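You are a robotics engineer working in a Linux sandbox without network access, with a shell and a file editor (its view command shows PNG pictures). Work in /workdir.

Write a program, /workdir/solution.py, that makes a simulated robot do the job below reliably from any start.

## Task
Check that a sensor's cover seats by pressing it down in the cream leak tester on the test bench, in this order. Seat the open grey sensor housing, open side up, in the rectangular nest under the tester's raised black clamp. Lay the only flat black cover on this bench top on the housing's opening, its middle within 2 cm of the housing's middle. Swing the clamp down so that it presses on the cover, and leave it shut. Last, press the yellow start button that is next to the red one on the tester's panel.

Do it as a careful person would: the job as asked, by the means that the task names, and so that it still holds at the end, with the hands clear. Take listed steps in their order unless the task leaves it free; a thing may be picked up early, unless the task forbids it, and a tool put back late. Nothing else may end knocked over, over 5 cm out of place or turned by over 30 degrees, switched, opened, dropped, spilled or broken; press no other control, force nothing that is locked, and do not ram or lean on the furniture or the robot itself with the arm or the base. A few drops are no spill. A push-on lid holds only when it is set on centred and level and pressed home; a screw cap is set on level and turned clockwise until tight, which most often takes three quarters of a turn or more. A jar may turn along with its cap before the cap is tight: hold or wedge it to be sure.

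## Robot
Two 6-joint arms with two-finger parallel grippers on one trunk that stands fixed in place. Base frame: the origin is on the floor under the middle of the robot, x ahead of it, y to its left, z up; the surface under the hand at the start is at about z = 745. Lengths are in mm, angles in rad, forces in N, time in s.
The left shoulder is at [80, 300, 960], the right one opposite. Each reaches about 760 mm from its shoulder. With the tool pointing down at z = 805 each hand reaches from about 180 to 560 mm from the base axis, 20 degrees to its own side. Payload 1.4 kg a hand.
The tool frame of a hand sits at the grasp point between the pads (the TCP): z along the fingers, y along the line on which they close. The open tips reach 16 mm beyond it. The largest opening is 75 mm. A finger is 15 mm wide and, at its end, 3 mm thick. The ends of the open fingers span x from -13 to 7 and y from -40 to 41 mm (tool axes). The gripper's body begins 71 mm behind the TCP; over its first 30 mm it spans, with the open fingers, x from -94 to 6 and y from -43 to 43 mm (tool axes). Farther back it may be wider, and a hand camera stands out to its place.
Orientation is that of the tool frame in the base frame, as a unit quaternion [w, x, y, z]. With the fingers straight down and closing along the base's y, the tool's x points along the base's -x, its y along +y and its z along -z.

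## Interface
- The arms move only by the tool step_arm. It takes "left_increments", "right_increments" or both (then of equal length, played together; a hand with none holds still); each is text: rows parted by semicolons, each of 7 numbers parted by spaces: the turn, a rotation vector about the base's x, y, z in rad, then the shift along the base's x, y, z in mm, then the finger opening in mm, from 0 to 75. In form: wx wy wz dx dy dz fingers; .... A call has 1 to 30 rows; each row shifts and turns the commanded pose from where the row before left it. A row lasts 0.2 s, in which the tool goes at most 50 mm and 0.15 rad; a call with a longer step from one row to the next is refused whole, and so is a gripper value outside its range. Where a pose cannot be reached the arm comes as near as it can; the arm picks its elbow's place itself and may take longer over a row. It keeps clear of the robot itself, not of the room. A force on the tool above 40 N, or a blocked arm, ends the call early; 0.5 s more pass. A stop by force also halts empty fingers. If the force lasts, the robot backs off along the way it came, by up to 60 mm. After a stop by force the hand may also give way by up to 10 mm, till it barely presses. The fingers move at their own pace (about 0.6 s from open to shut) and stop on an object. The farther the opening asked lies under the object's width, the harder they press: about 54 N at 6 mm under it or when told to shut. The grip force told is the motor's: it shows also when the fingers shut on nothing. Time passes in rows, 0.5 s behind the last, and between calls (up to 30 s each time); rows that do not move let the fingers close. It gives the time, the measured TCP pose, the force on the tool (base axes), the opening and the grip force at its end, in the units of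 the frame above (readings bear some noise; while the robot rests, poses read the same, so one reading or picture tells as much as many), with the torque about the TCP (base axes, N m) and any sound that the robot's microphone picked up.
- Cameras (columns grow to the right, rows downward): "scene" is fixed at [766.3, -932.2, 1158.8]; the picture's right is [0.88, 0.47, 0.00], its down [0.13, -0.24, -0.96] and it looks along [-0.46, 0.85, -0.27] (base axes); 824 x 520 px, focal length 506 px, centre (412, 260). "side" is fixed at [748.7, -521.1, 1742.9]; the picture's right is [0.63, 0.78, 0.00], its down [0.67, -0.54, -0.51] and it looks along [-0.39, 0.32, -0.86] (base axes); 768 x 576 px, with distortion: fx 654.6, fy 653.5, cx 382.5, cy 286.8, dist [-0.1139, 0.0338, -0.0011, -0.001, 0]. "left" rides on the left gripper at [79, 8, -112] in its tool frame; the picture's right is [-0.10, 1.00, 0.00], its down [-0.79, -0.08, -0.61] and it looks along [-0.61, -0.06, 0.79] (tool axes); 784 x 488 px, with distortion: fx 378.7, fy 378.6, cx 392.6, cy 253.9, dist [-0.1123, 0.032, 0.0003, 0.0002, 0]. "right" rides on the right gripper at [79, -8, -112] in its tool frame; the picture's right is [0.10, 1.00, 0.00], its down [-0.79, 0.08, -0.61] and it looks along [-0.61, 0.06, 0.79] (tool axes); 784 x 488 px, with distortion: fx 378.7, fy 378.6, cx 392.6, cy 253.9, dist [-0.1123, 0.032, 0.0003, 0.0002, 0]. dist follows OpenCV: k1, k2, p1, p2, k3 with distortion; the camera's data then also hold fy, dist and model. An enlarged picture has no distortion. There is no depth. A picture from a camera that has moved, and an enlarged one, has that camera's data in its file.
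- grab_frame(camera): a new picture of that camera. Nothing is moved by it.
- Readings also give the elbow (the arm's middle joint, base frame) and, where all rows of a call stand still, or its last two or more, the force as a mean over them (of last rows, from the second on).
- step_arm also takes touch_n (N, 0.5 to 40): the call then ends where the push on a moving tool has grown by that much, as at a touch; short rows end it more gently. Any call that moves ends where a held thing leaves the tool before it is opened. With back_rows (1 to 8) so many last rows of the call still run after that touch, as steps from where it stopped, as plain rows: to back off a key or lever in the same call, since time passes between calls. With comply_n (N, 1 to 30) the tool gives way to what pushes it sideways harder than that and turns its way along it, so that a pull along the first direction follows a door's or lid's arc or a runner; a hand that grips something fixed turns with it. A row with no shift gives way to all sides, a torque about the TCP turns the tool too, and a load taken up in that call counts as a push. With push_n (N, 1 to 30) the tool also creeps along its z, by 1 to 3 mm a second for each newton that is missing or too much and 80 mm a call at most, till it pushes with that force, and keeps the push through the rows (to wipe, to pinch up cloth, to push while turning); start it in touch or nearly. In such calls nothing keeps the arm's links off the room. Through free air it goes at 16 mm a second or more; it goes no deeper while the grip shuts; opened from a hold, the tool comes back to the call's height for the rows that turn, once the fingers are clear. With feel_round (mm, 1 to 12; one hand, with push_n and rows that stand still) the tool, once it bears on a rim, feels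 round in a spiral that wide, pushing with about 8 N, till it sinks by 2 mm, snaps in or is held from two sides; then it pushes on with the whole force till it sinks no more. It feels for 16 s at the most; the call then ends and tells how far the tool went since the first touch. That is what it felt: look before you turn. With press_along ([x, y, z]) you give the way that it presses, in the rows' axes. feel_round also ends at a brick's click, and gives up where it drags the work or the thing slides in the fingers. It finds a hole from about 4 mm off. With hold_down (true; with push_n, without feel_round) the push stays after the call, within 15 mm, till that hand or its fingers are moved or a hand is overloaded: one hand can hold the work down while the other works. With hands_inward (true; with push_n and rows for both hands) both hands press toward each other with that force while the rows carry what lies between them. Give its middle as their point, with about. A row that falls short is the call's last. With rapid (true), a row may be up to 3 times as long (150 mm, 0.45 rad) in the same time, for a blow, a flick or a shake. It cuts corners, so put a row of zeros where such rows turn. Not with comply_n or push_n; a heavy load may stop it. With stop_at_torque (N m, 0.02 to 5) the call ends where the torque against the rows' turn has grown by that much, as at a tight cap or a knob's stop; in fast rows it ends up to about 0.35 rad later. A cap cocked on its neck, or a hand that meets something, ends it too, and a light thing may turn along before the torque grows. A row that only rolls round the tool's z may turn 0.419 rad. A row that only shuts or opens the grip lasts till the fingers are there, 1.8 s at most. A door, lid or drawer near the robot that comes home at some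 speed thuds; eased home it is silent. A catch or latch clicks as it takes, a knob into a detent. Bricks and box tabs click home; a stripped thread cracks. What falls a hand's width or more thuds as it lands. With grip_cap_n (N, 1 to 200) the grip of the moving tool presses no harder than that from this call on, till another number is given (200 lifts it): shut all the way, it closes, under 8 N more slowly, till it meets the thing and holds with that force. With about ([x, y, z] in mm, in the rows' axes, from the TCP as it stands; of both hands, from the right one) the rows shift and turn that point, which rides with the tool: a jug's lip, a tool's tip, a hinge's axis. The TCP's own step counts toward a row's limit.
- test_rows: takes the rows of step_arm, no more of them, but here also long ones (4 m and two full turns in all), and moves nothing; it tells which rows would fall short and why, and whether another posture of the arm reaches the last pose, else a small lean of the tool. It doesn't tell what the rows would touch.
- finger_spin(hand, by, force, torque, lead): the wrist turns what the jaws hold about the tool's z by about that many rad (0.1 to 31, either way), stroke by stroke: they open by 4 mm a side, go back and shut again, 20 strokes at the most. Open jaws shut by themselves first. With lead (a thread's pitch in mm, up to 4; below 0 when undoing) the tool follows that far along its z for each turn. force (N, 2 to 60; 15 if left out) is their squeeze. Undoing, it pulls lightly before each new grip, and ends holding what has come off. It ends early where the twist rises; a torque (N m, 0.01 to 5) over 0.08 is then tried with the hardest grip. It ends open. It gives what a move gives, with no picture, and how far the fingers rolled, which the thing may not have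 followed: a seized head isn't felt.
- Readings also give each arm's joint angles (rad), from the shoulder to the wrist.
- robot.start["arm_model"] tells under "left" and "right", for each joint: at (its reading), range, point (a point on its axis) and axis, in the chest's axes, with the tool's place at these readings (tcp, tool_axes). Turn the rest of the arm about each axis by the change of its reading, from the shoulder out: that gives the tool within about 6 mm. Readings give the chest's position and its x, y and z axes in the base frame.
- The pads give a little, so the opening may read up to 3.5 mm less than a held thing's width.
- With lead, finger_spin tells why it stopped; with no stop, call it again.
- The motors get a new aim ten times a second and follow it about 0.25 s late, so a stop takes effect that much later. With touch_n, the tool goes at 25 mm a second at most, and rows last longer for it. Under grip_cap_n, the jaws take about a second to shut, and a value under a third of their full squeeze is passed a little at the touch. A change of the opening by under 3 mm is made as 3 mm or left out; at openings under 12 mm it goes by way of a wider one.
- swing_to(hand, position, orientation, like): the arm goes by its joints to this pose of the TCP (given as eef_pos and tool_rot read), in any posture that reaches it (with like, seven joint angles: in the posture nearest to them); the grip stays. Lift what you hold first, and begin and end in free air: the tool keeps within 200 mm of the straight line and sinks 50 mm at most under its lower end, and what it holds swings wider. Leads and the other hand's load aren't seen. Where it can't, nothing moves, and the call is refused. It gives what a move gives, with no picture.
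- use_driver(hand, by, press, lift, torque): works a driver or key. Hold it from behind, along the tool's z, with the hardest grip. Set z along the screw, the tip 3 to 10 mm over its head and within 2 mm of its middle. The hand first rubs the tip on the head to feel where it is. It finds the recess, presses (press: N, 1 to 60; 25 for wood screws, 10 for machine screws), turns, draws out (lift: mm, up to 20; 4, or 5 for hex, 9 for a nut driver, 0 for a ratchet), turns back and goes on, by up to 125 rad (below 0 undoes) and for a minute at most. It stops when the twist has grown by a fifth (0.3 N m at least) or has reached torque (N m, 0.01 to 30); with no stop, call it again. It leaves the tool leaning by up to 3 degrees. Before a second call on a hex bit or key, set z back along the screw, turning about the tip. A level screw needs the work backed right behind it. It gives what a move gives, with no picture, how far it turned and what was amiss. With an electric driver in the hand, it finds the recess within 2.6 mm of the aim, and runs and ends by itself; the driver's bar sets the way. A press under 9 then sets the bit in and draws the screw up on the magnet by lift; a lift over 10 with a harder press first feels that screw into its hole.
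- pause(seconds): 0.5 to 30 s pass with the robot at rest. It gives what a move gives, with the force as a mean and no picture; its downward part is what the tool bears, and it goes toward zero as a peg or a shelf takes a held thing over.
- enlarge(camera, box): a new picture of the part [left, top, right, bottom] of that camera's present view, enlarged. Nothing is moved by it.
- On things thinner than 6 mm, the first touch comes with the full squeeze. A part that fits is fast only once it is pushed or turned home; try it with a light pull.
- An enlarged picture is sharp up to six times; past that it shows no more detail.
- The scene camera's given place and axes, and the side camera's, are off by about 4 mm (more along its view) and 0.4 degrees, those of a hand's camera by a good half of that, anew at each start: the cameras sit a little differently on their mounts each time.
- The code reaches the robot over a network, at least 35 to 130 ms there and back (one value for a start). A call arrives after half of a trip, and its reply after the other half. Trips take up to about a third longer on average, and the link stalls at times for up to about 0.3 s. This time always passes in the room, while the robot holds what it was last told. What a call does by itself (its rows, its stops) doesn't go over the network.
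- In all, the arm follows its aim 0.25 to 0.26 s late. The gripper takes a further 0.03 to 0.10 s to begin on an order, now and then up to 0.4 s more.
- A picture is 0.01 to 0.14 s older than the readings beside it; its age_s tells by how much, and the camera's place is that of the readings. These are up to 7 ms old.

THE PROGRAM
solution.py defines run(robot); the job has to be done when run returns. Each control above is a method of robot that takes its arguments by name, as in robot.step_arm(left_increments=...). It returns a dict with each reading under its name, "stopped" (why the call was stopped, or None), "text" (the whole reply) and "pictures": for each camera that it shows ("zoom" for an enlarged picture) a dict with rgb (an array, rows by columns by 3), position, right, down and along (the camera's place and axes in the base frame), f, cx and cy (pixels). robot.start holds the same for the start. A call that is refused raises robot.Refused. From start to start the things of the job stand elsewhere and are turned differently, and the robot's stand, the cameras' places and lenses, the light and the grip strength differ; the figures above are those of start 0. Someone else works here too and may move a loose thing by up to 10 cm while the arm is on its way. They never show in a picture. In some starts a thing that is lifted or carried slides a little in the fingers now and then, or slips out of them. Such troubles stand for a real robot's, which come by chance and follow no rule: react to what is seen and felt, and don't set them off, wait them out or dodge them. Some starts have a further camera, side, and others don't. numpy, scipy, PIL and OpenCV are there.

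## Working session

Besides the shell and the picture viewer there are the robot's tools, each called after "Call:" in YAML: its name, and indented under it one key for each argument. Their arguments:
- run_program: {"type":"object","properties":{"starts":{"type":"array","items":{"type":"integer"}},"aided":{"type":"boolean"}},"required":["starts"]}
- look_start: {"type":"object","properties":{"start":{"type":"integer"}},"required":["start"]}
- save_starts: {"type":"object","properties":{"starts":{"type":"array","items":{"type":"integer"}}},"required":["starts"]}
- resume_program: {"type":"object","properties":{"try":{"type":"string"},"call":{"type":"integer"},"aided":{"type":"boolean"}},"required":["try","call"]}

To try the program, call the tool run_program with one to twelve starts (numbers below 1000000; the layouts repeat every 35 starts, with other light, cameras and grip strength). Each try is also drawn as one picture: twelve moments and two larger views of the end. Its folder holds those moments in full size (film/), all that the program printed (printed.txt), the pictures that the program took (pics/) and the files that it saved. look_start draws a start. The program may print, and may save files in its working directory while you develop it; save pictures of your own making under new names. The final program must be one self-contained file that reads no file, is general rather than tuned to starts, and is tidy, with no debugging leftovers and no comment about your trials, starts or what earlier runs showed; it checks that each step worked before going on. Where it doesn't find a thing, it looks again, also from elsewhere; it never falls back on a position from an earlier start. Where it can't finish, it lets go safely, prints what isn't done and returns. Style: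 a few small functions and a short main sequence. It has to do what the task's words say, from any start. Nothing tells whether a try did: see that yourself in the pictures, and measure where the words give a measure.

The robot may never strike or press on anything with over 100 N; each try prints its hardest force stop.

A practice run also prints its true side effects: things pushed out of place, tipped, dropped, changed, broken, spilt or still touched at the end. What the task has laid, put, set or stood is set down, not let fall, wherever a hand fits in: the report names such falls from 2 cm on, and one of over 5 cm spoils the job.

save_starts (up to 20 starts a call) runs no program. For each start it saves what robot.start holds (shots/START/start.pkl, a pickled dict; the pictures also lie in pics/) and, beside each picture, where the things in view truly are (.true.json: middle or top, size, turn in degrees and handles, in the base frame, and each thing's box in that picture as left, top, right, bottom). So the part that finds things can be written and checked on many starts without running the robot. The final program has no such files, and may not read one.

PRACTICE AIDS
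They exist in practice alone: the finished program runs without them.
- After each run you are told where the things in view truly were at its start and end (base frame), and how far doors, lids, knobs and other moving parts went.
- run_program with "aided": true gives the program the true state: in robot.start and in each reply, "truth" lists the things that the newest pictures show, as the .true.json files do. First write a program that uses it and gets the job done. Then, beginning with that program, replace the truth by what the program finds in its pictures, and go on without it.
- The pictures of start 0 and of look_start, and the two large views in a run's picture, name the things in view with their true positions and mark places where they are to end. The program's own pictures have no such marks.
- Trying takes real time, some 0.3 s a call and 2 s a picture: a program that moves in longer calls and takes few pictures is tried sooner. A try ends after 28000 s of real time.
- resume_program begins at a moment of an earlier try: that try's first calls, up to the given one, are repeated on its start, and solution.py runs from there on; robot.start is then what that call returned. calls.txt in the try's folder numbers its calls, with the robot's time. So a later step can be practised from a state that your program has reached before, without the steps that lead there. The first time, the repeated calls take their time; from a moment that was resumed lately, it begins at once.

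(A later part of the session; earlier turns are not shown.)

View /workdir/dev/m1.png

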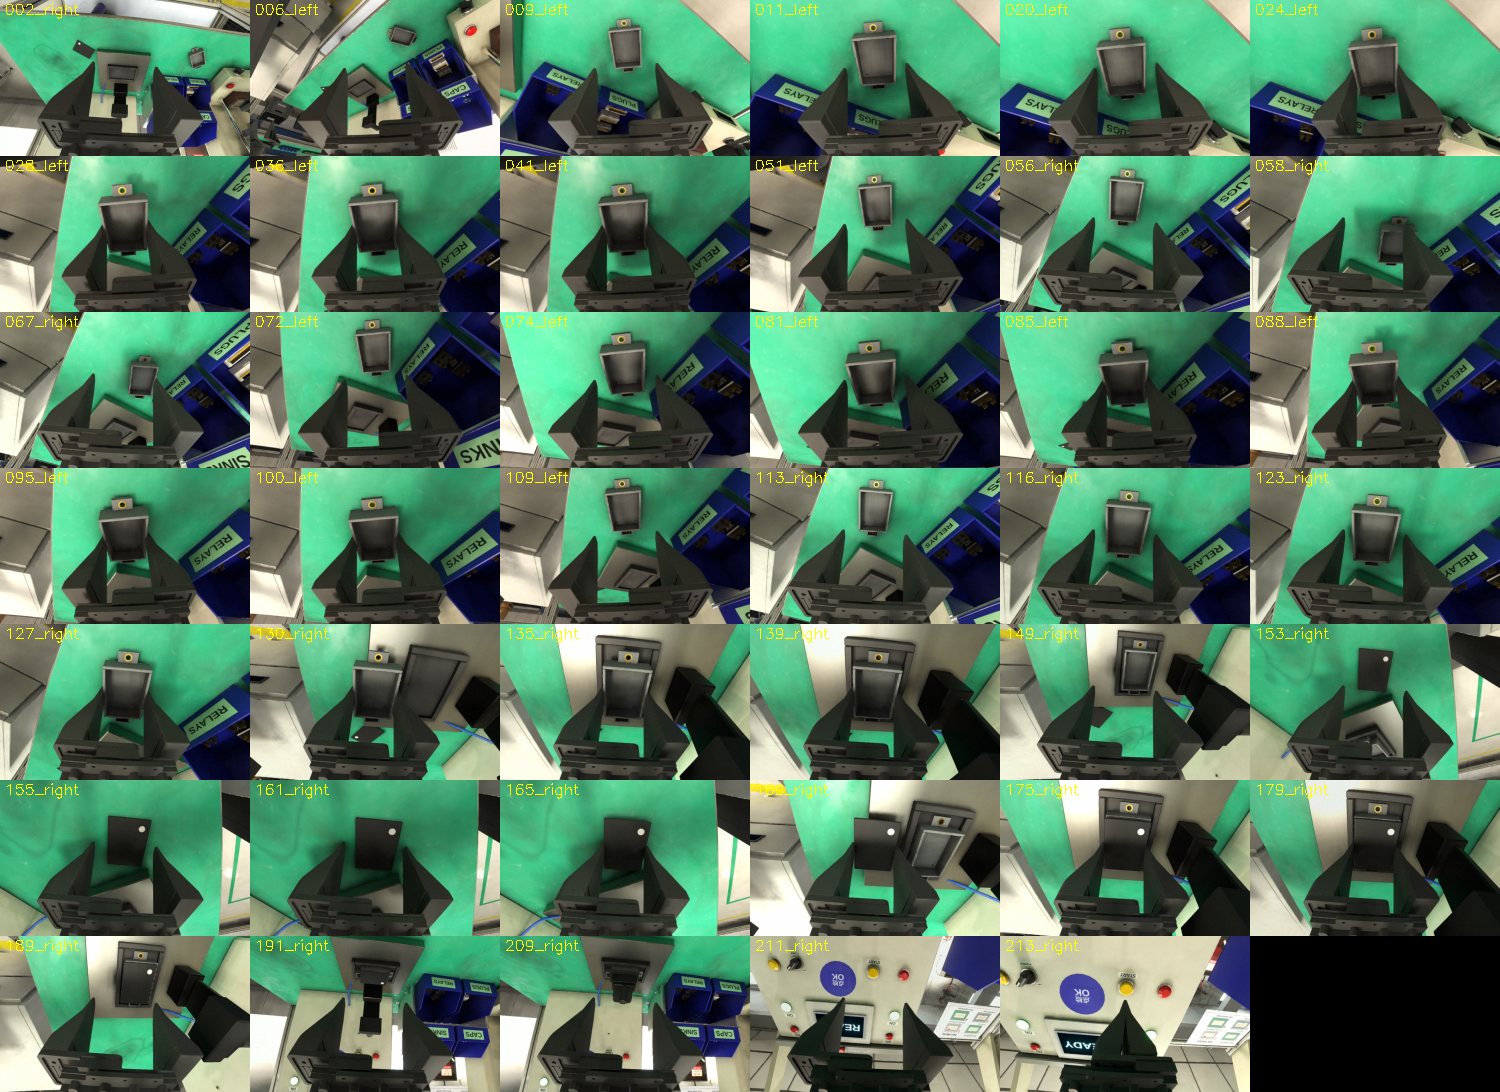

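View /workdir/dev/m2.png

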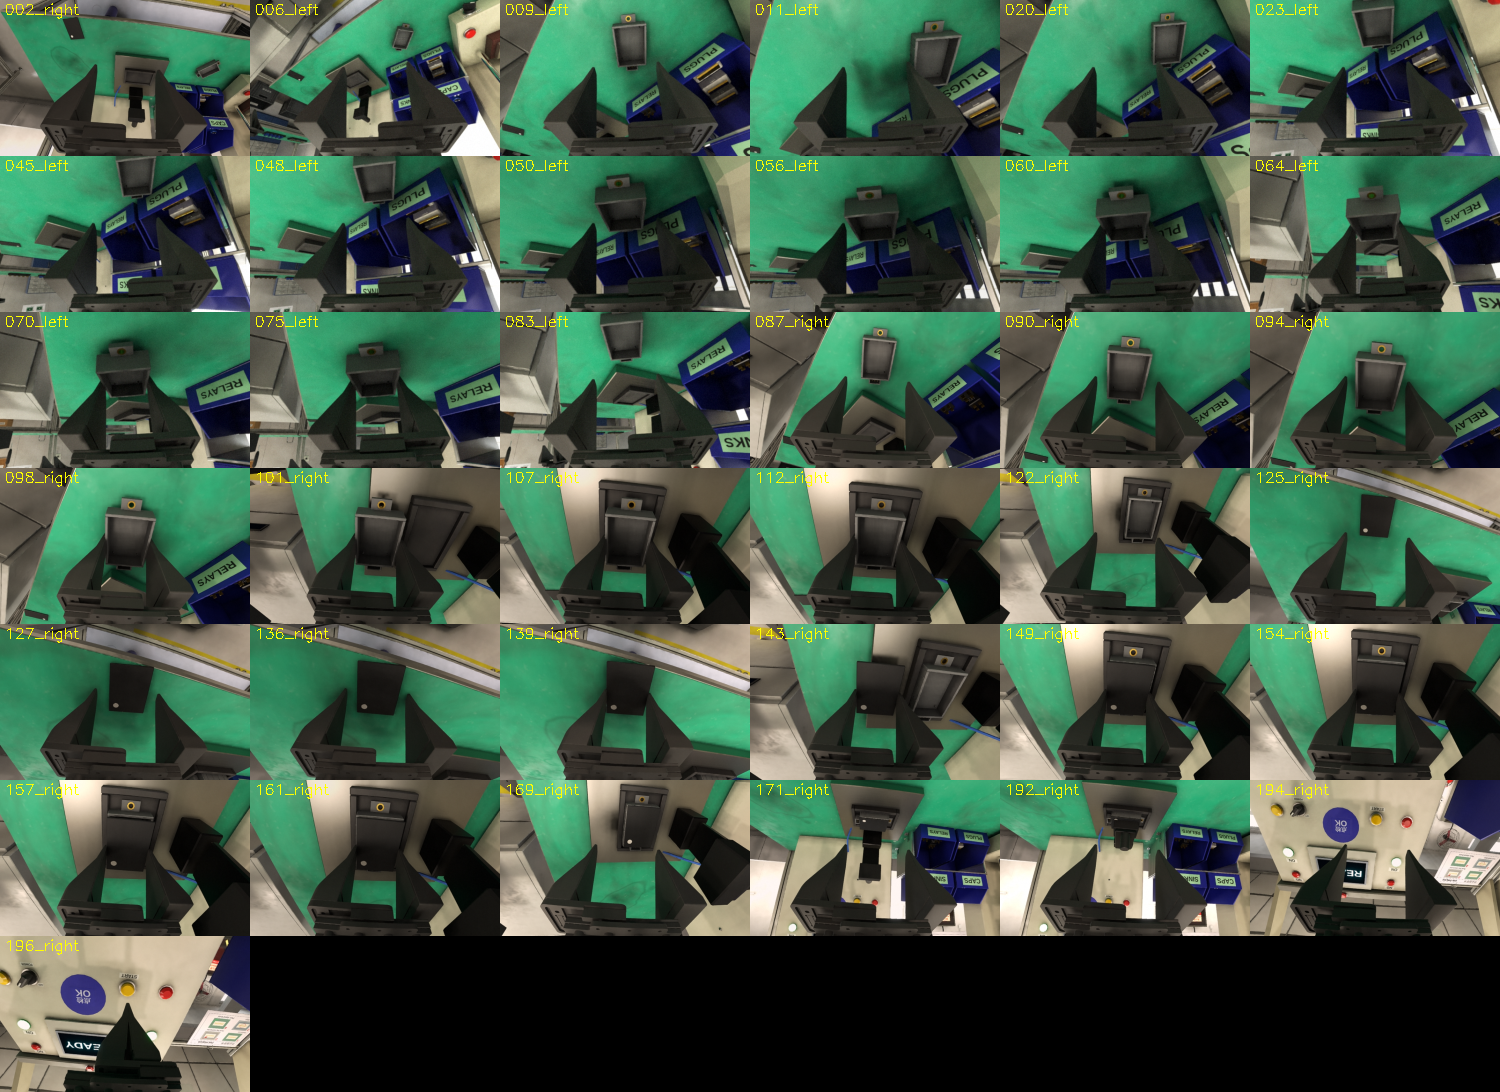

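View /workdir/dev/m3.png

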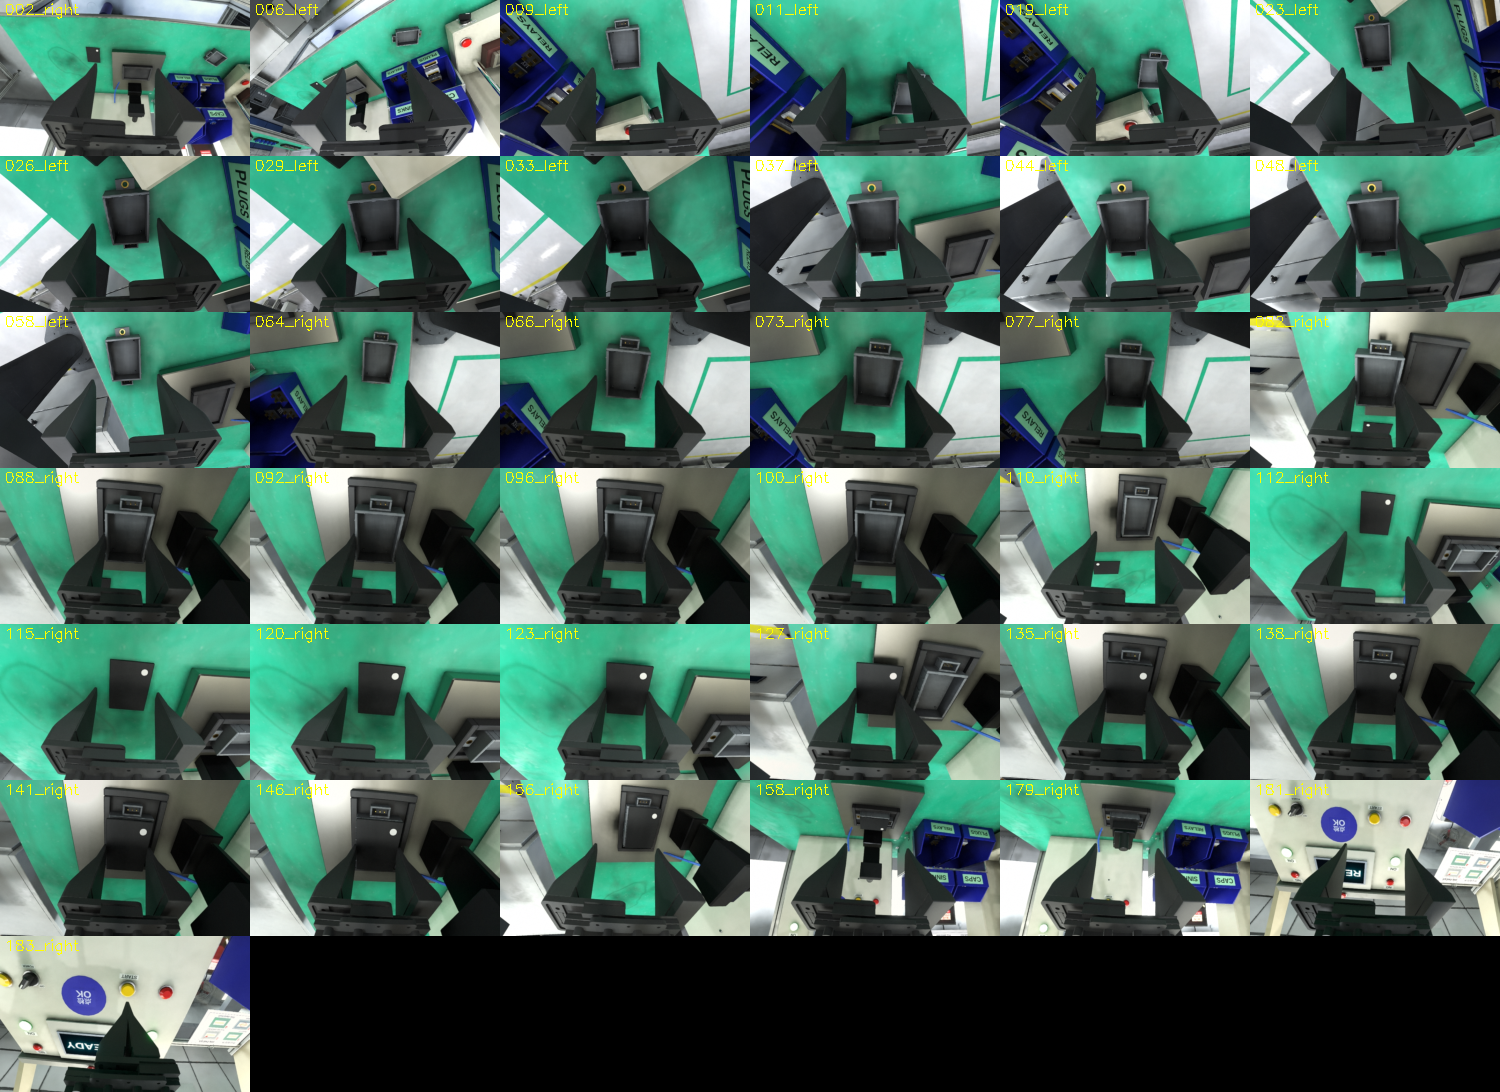

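View /workdir/dev/m4.png

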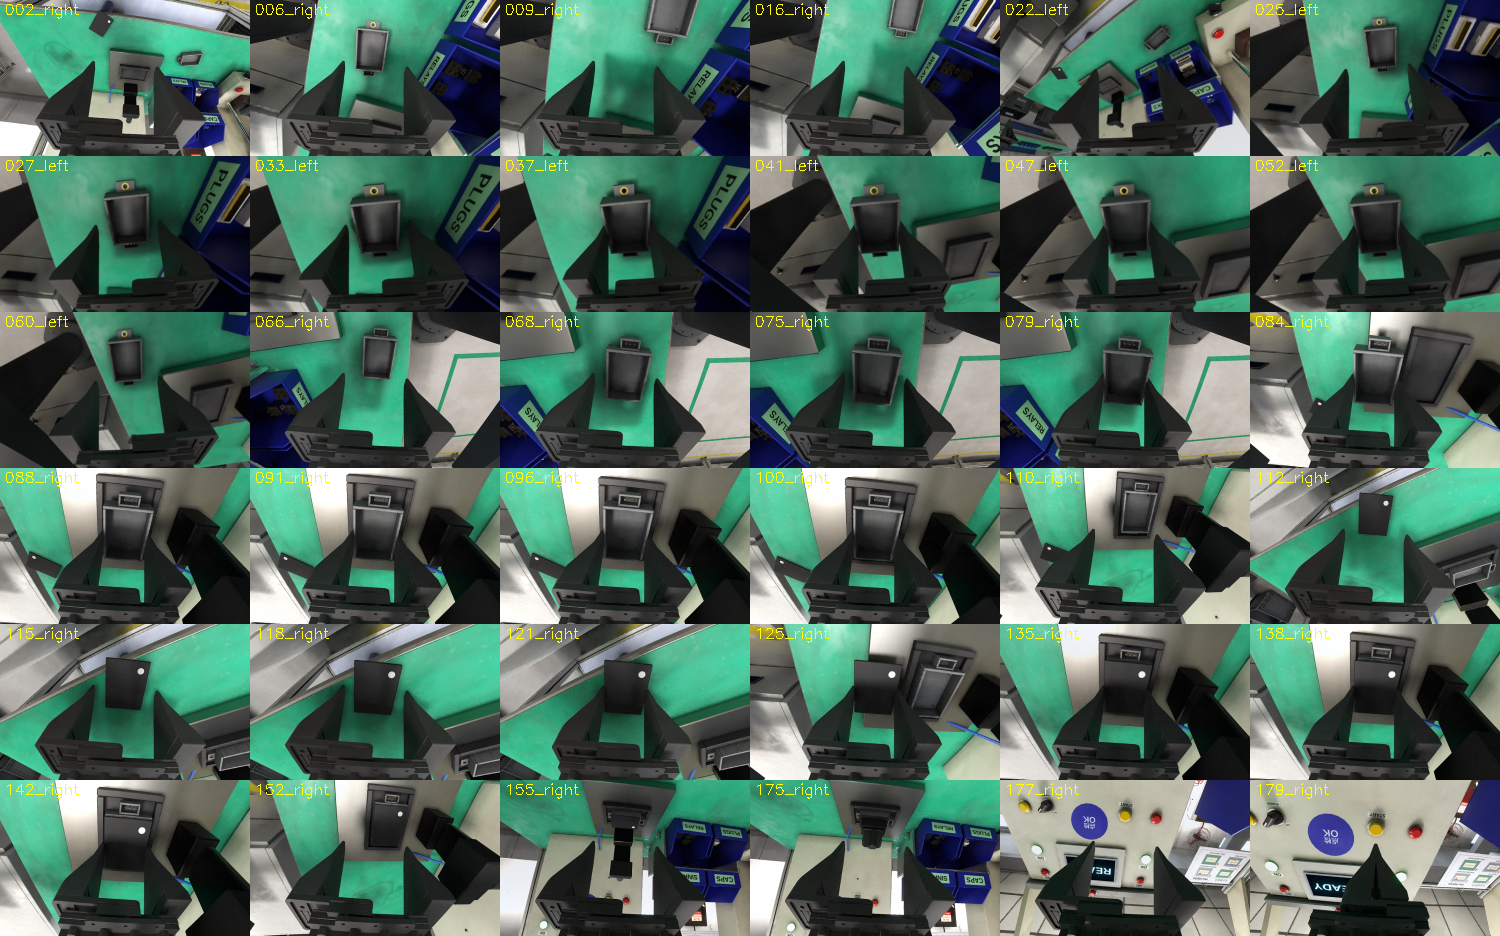

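```bash
cd /workdir && python3 - <<'E'
import glob,cv2,numpy as np
for out,ss in (('dev/m1.png',(198,199,202,203)),('dev/m2.png',(204,205,207,209))):
    rows=[]
    for s in ss:
        fs=[f for f in sorted(glob.glob(f'runs/035_start{s}/pics/*.png')) if not f.split('/')[-1].startswith('000')][:-2]
        tiles=[]
        for f in fs:
            t=cv2.resize(cv2.imread(f)[:400,150:650],(130,104),interpolation=cv2.INTER_AREA)
            cv2.putText(t,f'{s}:'+f.split('/')[-1][:5],(2,10),0,0.35,(0,255,255),1); tiles.append(t)
        while len(tiles)%12: tiles.append(np.zeros_like(tiles[0]))
        rows+=[np.hstack(tiles[i:i+12]) for i in range(0,len(tiles),12)]
    cv2.imwrite(out,np.vstack(rows))
E
```

```text
(no output)
```

View /workdir/dev/m1.png

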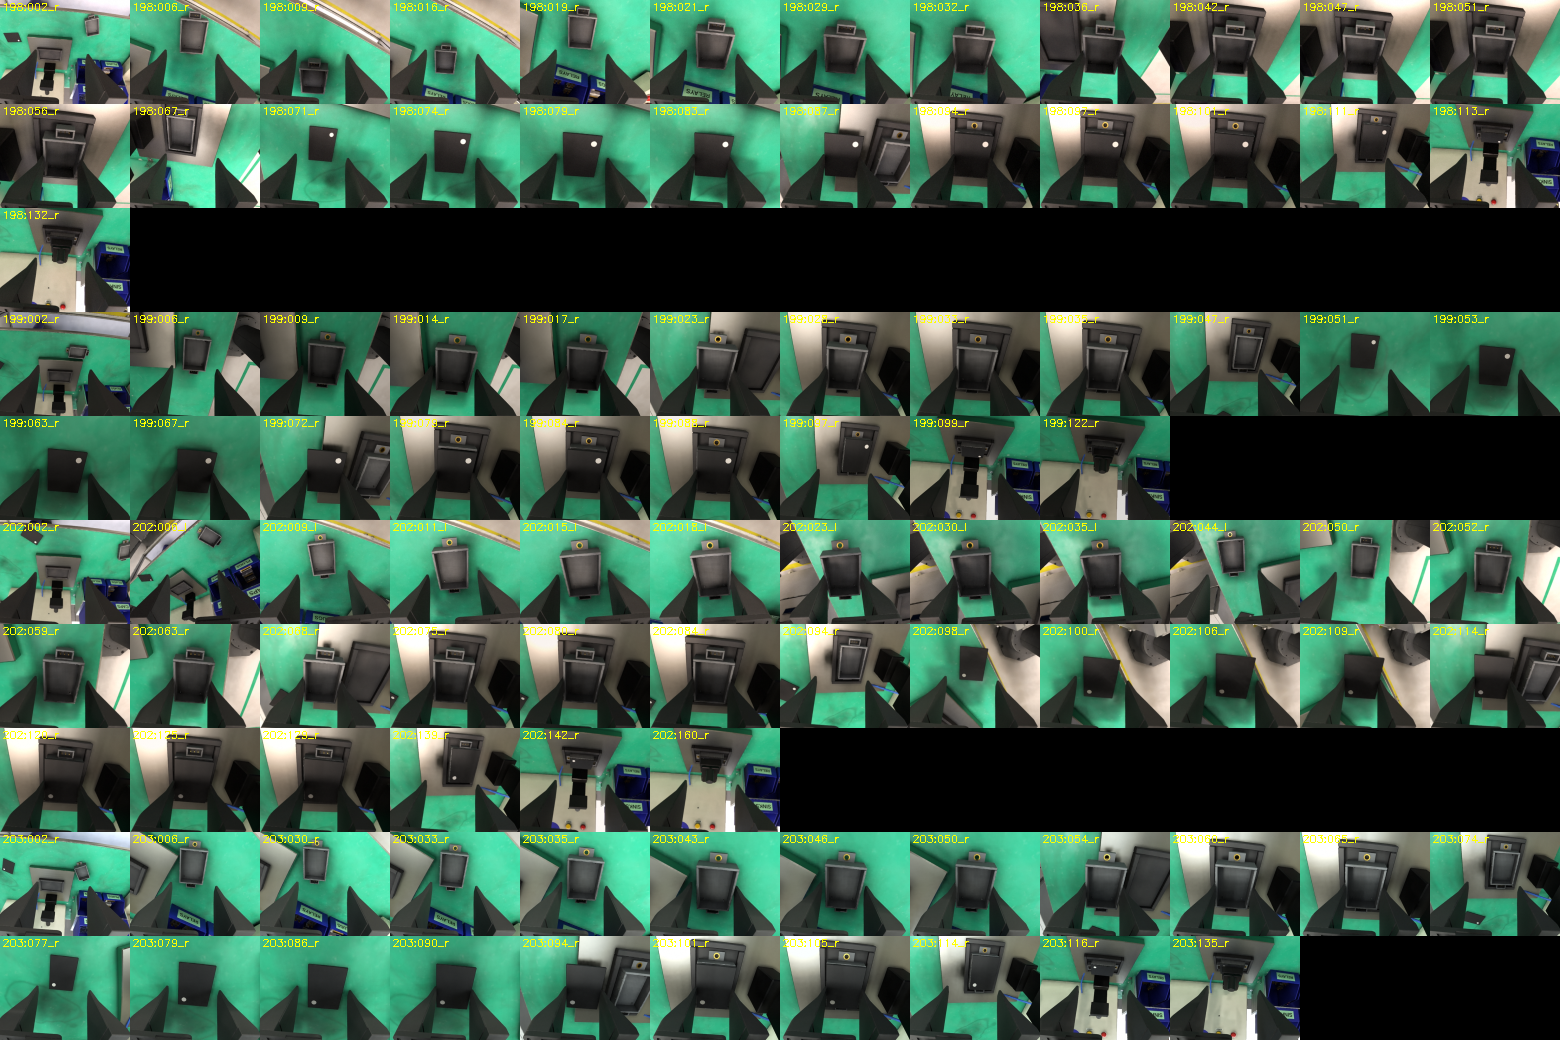

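View /workdir/dev/m2.png

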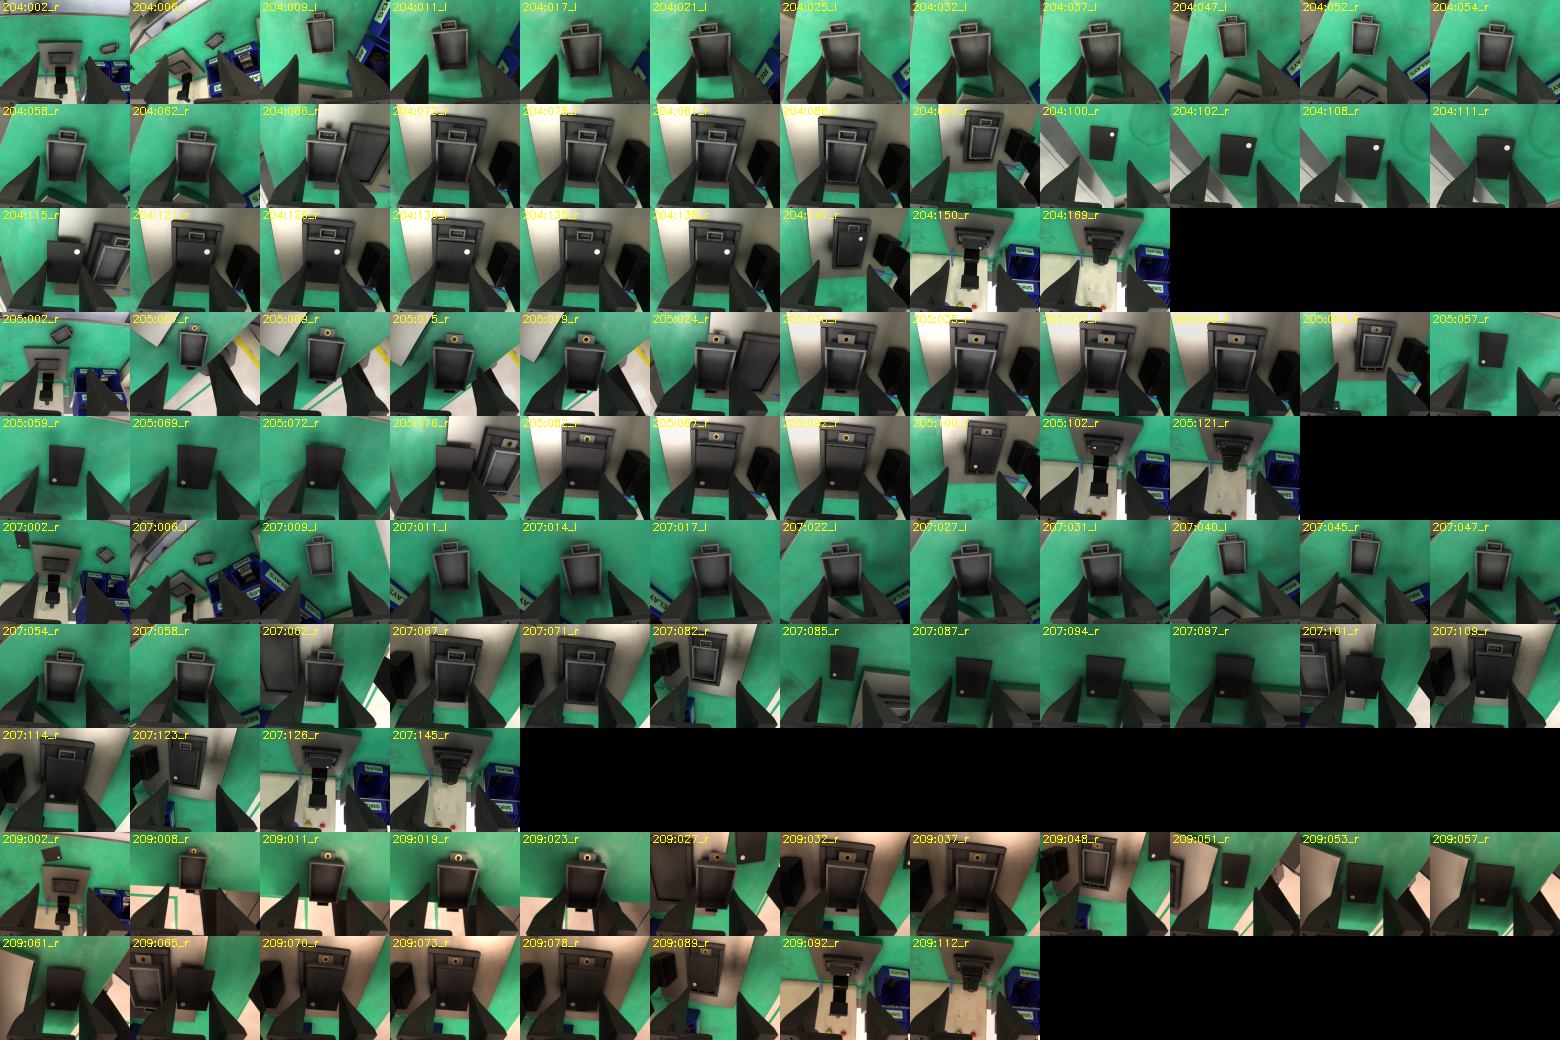

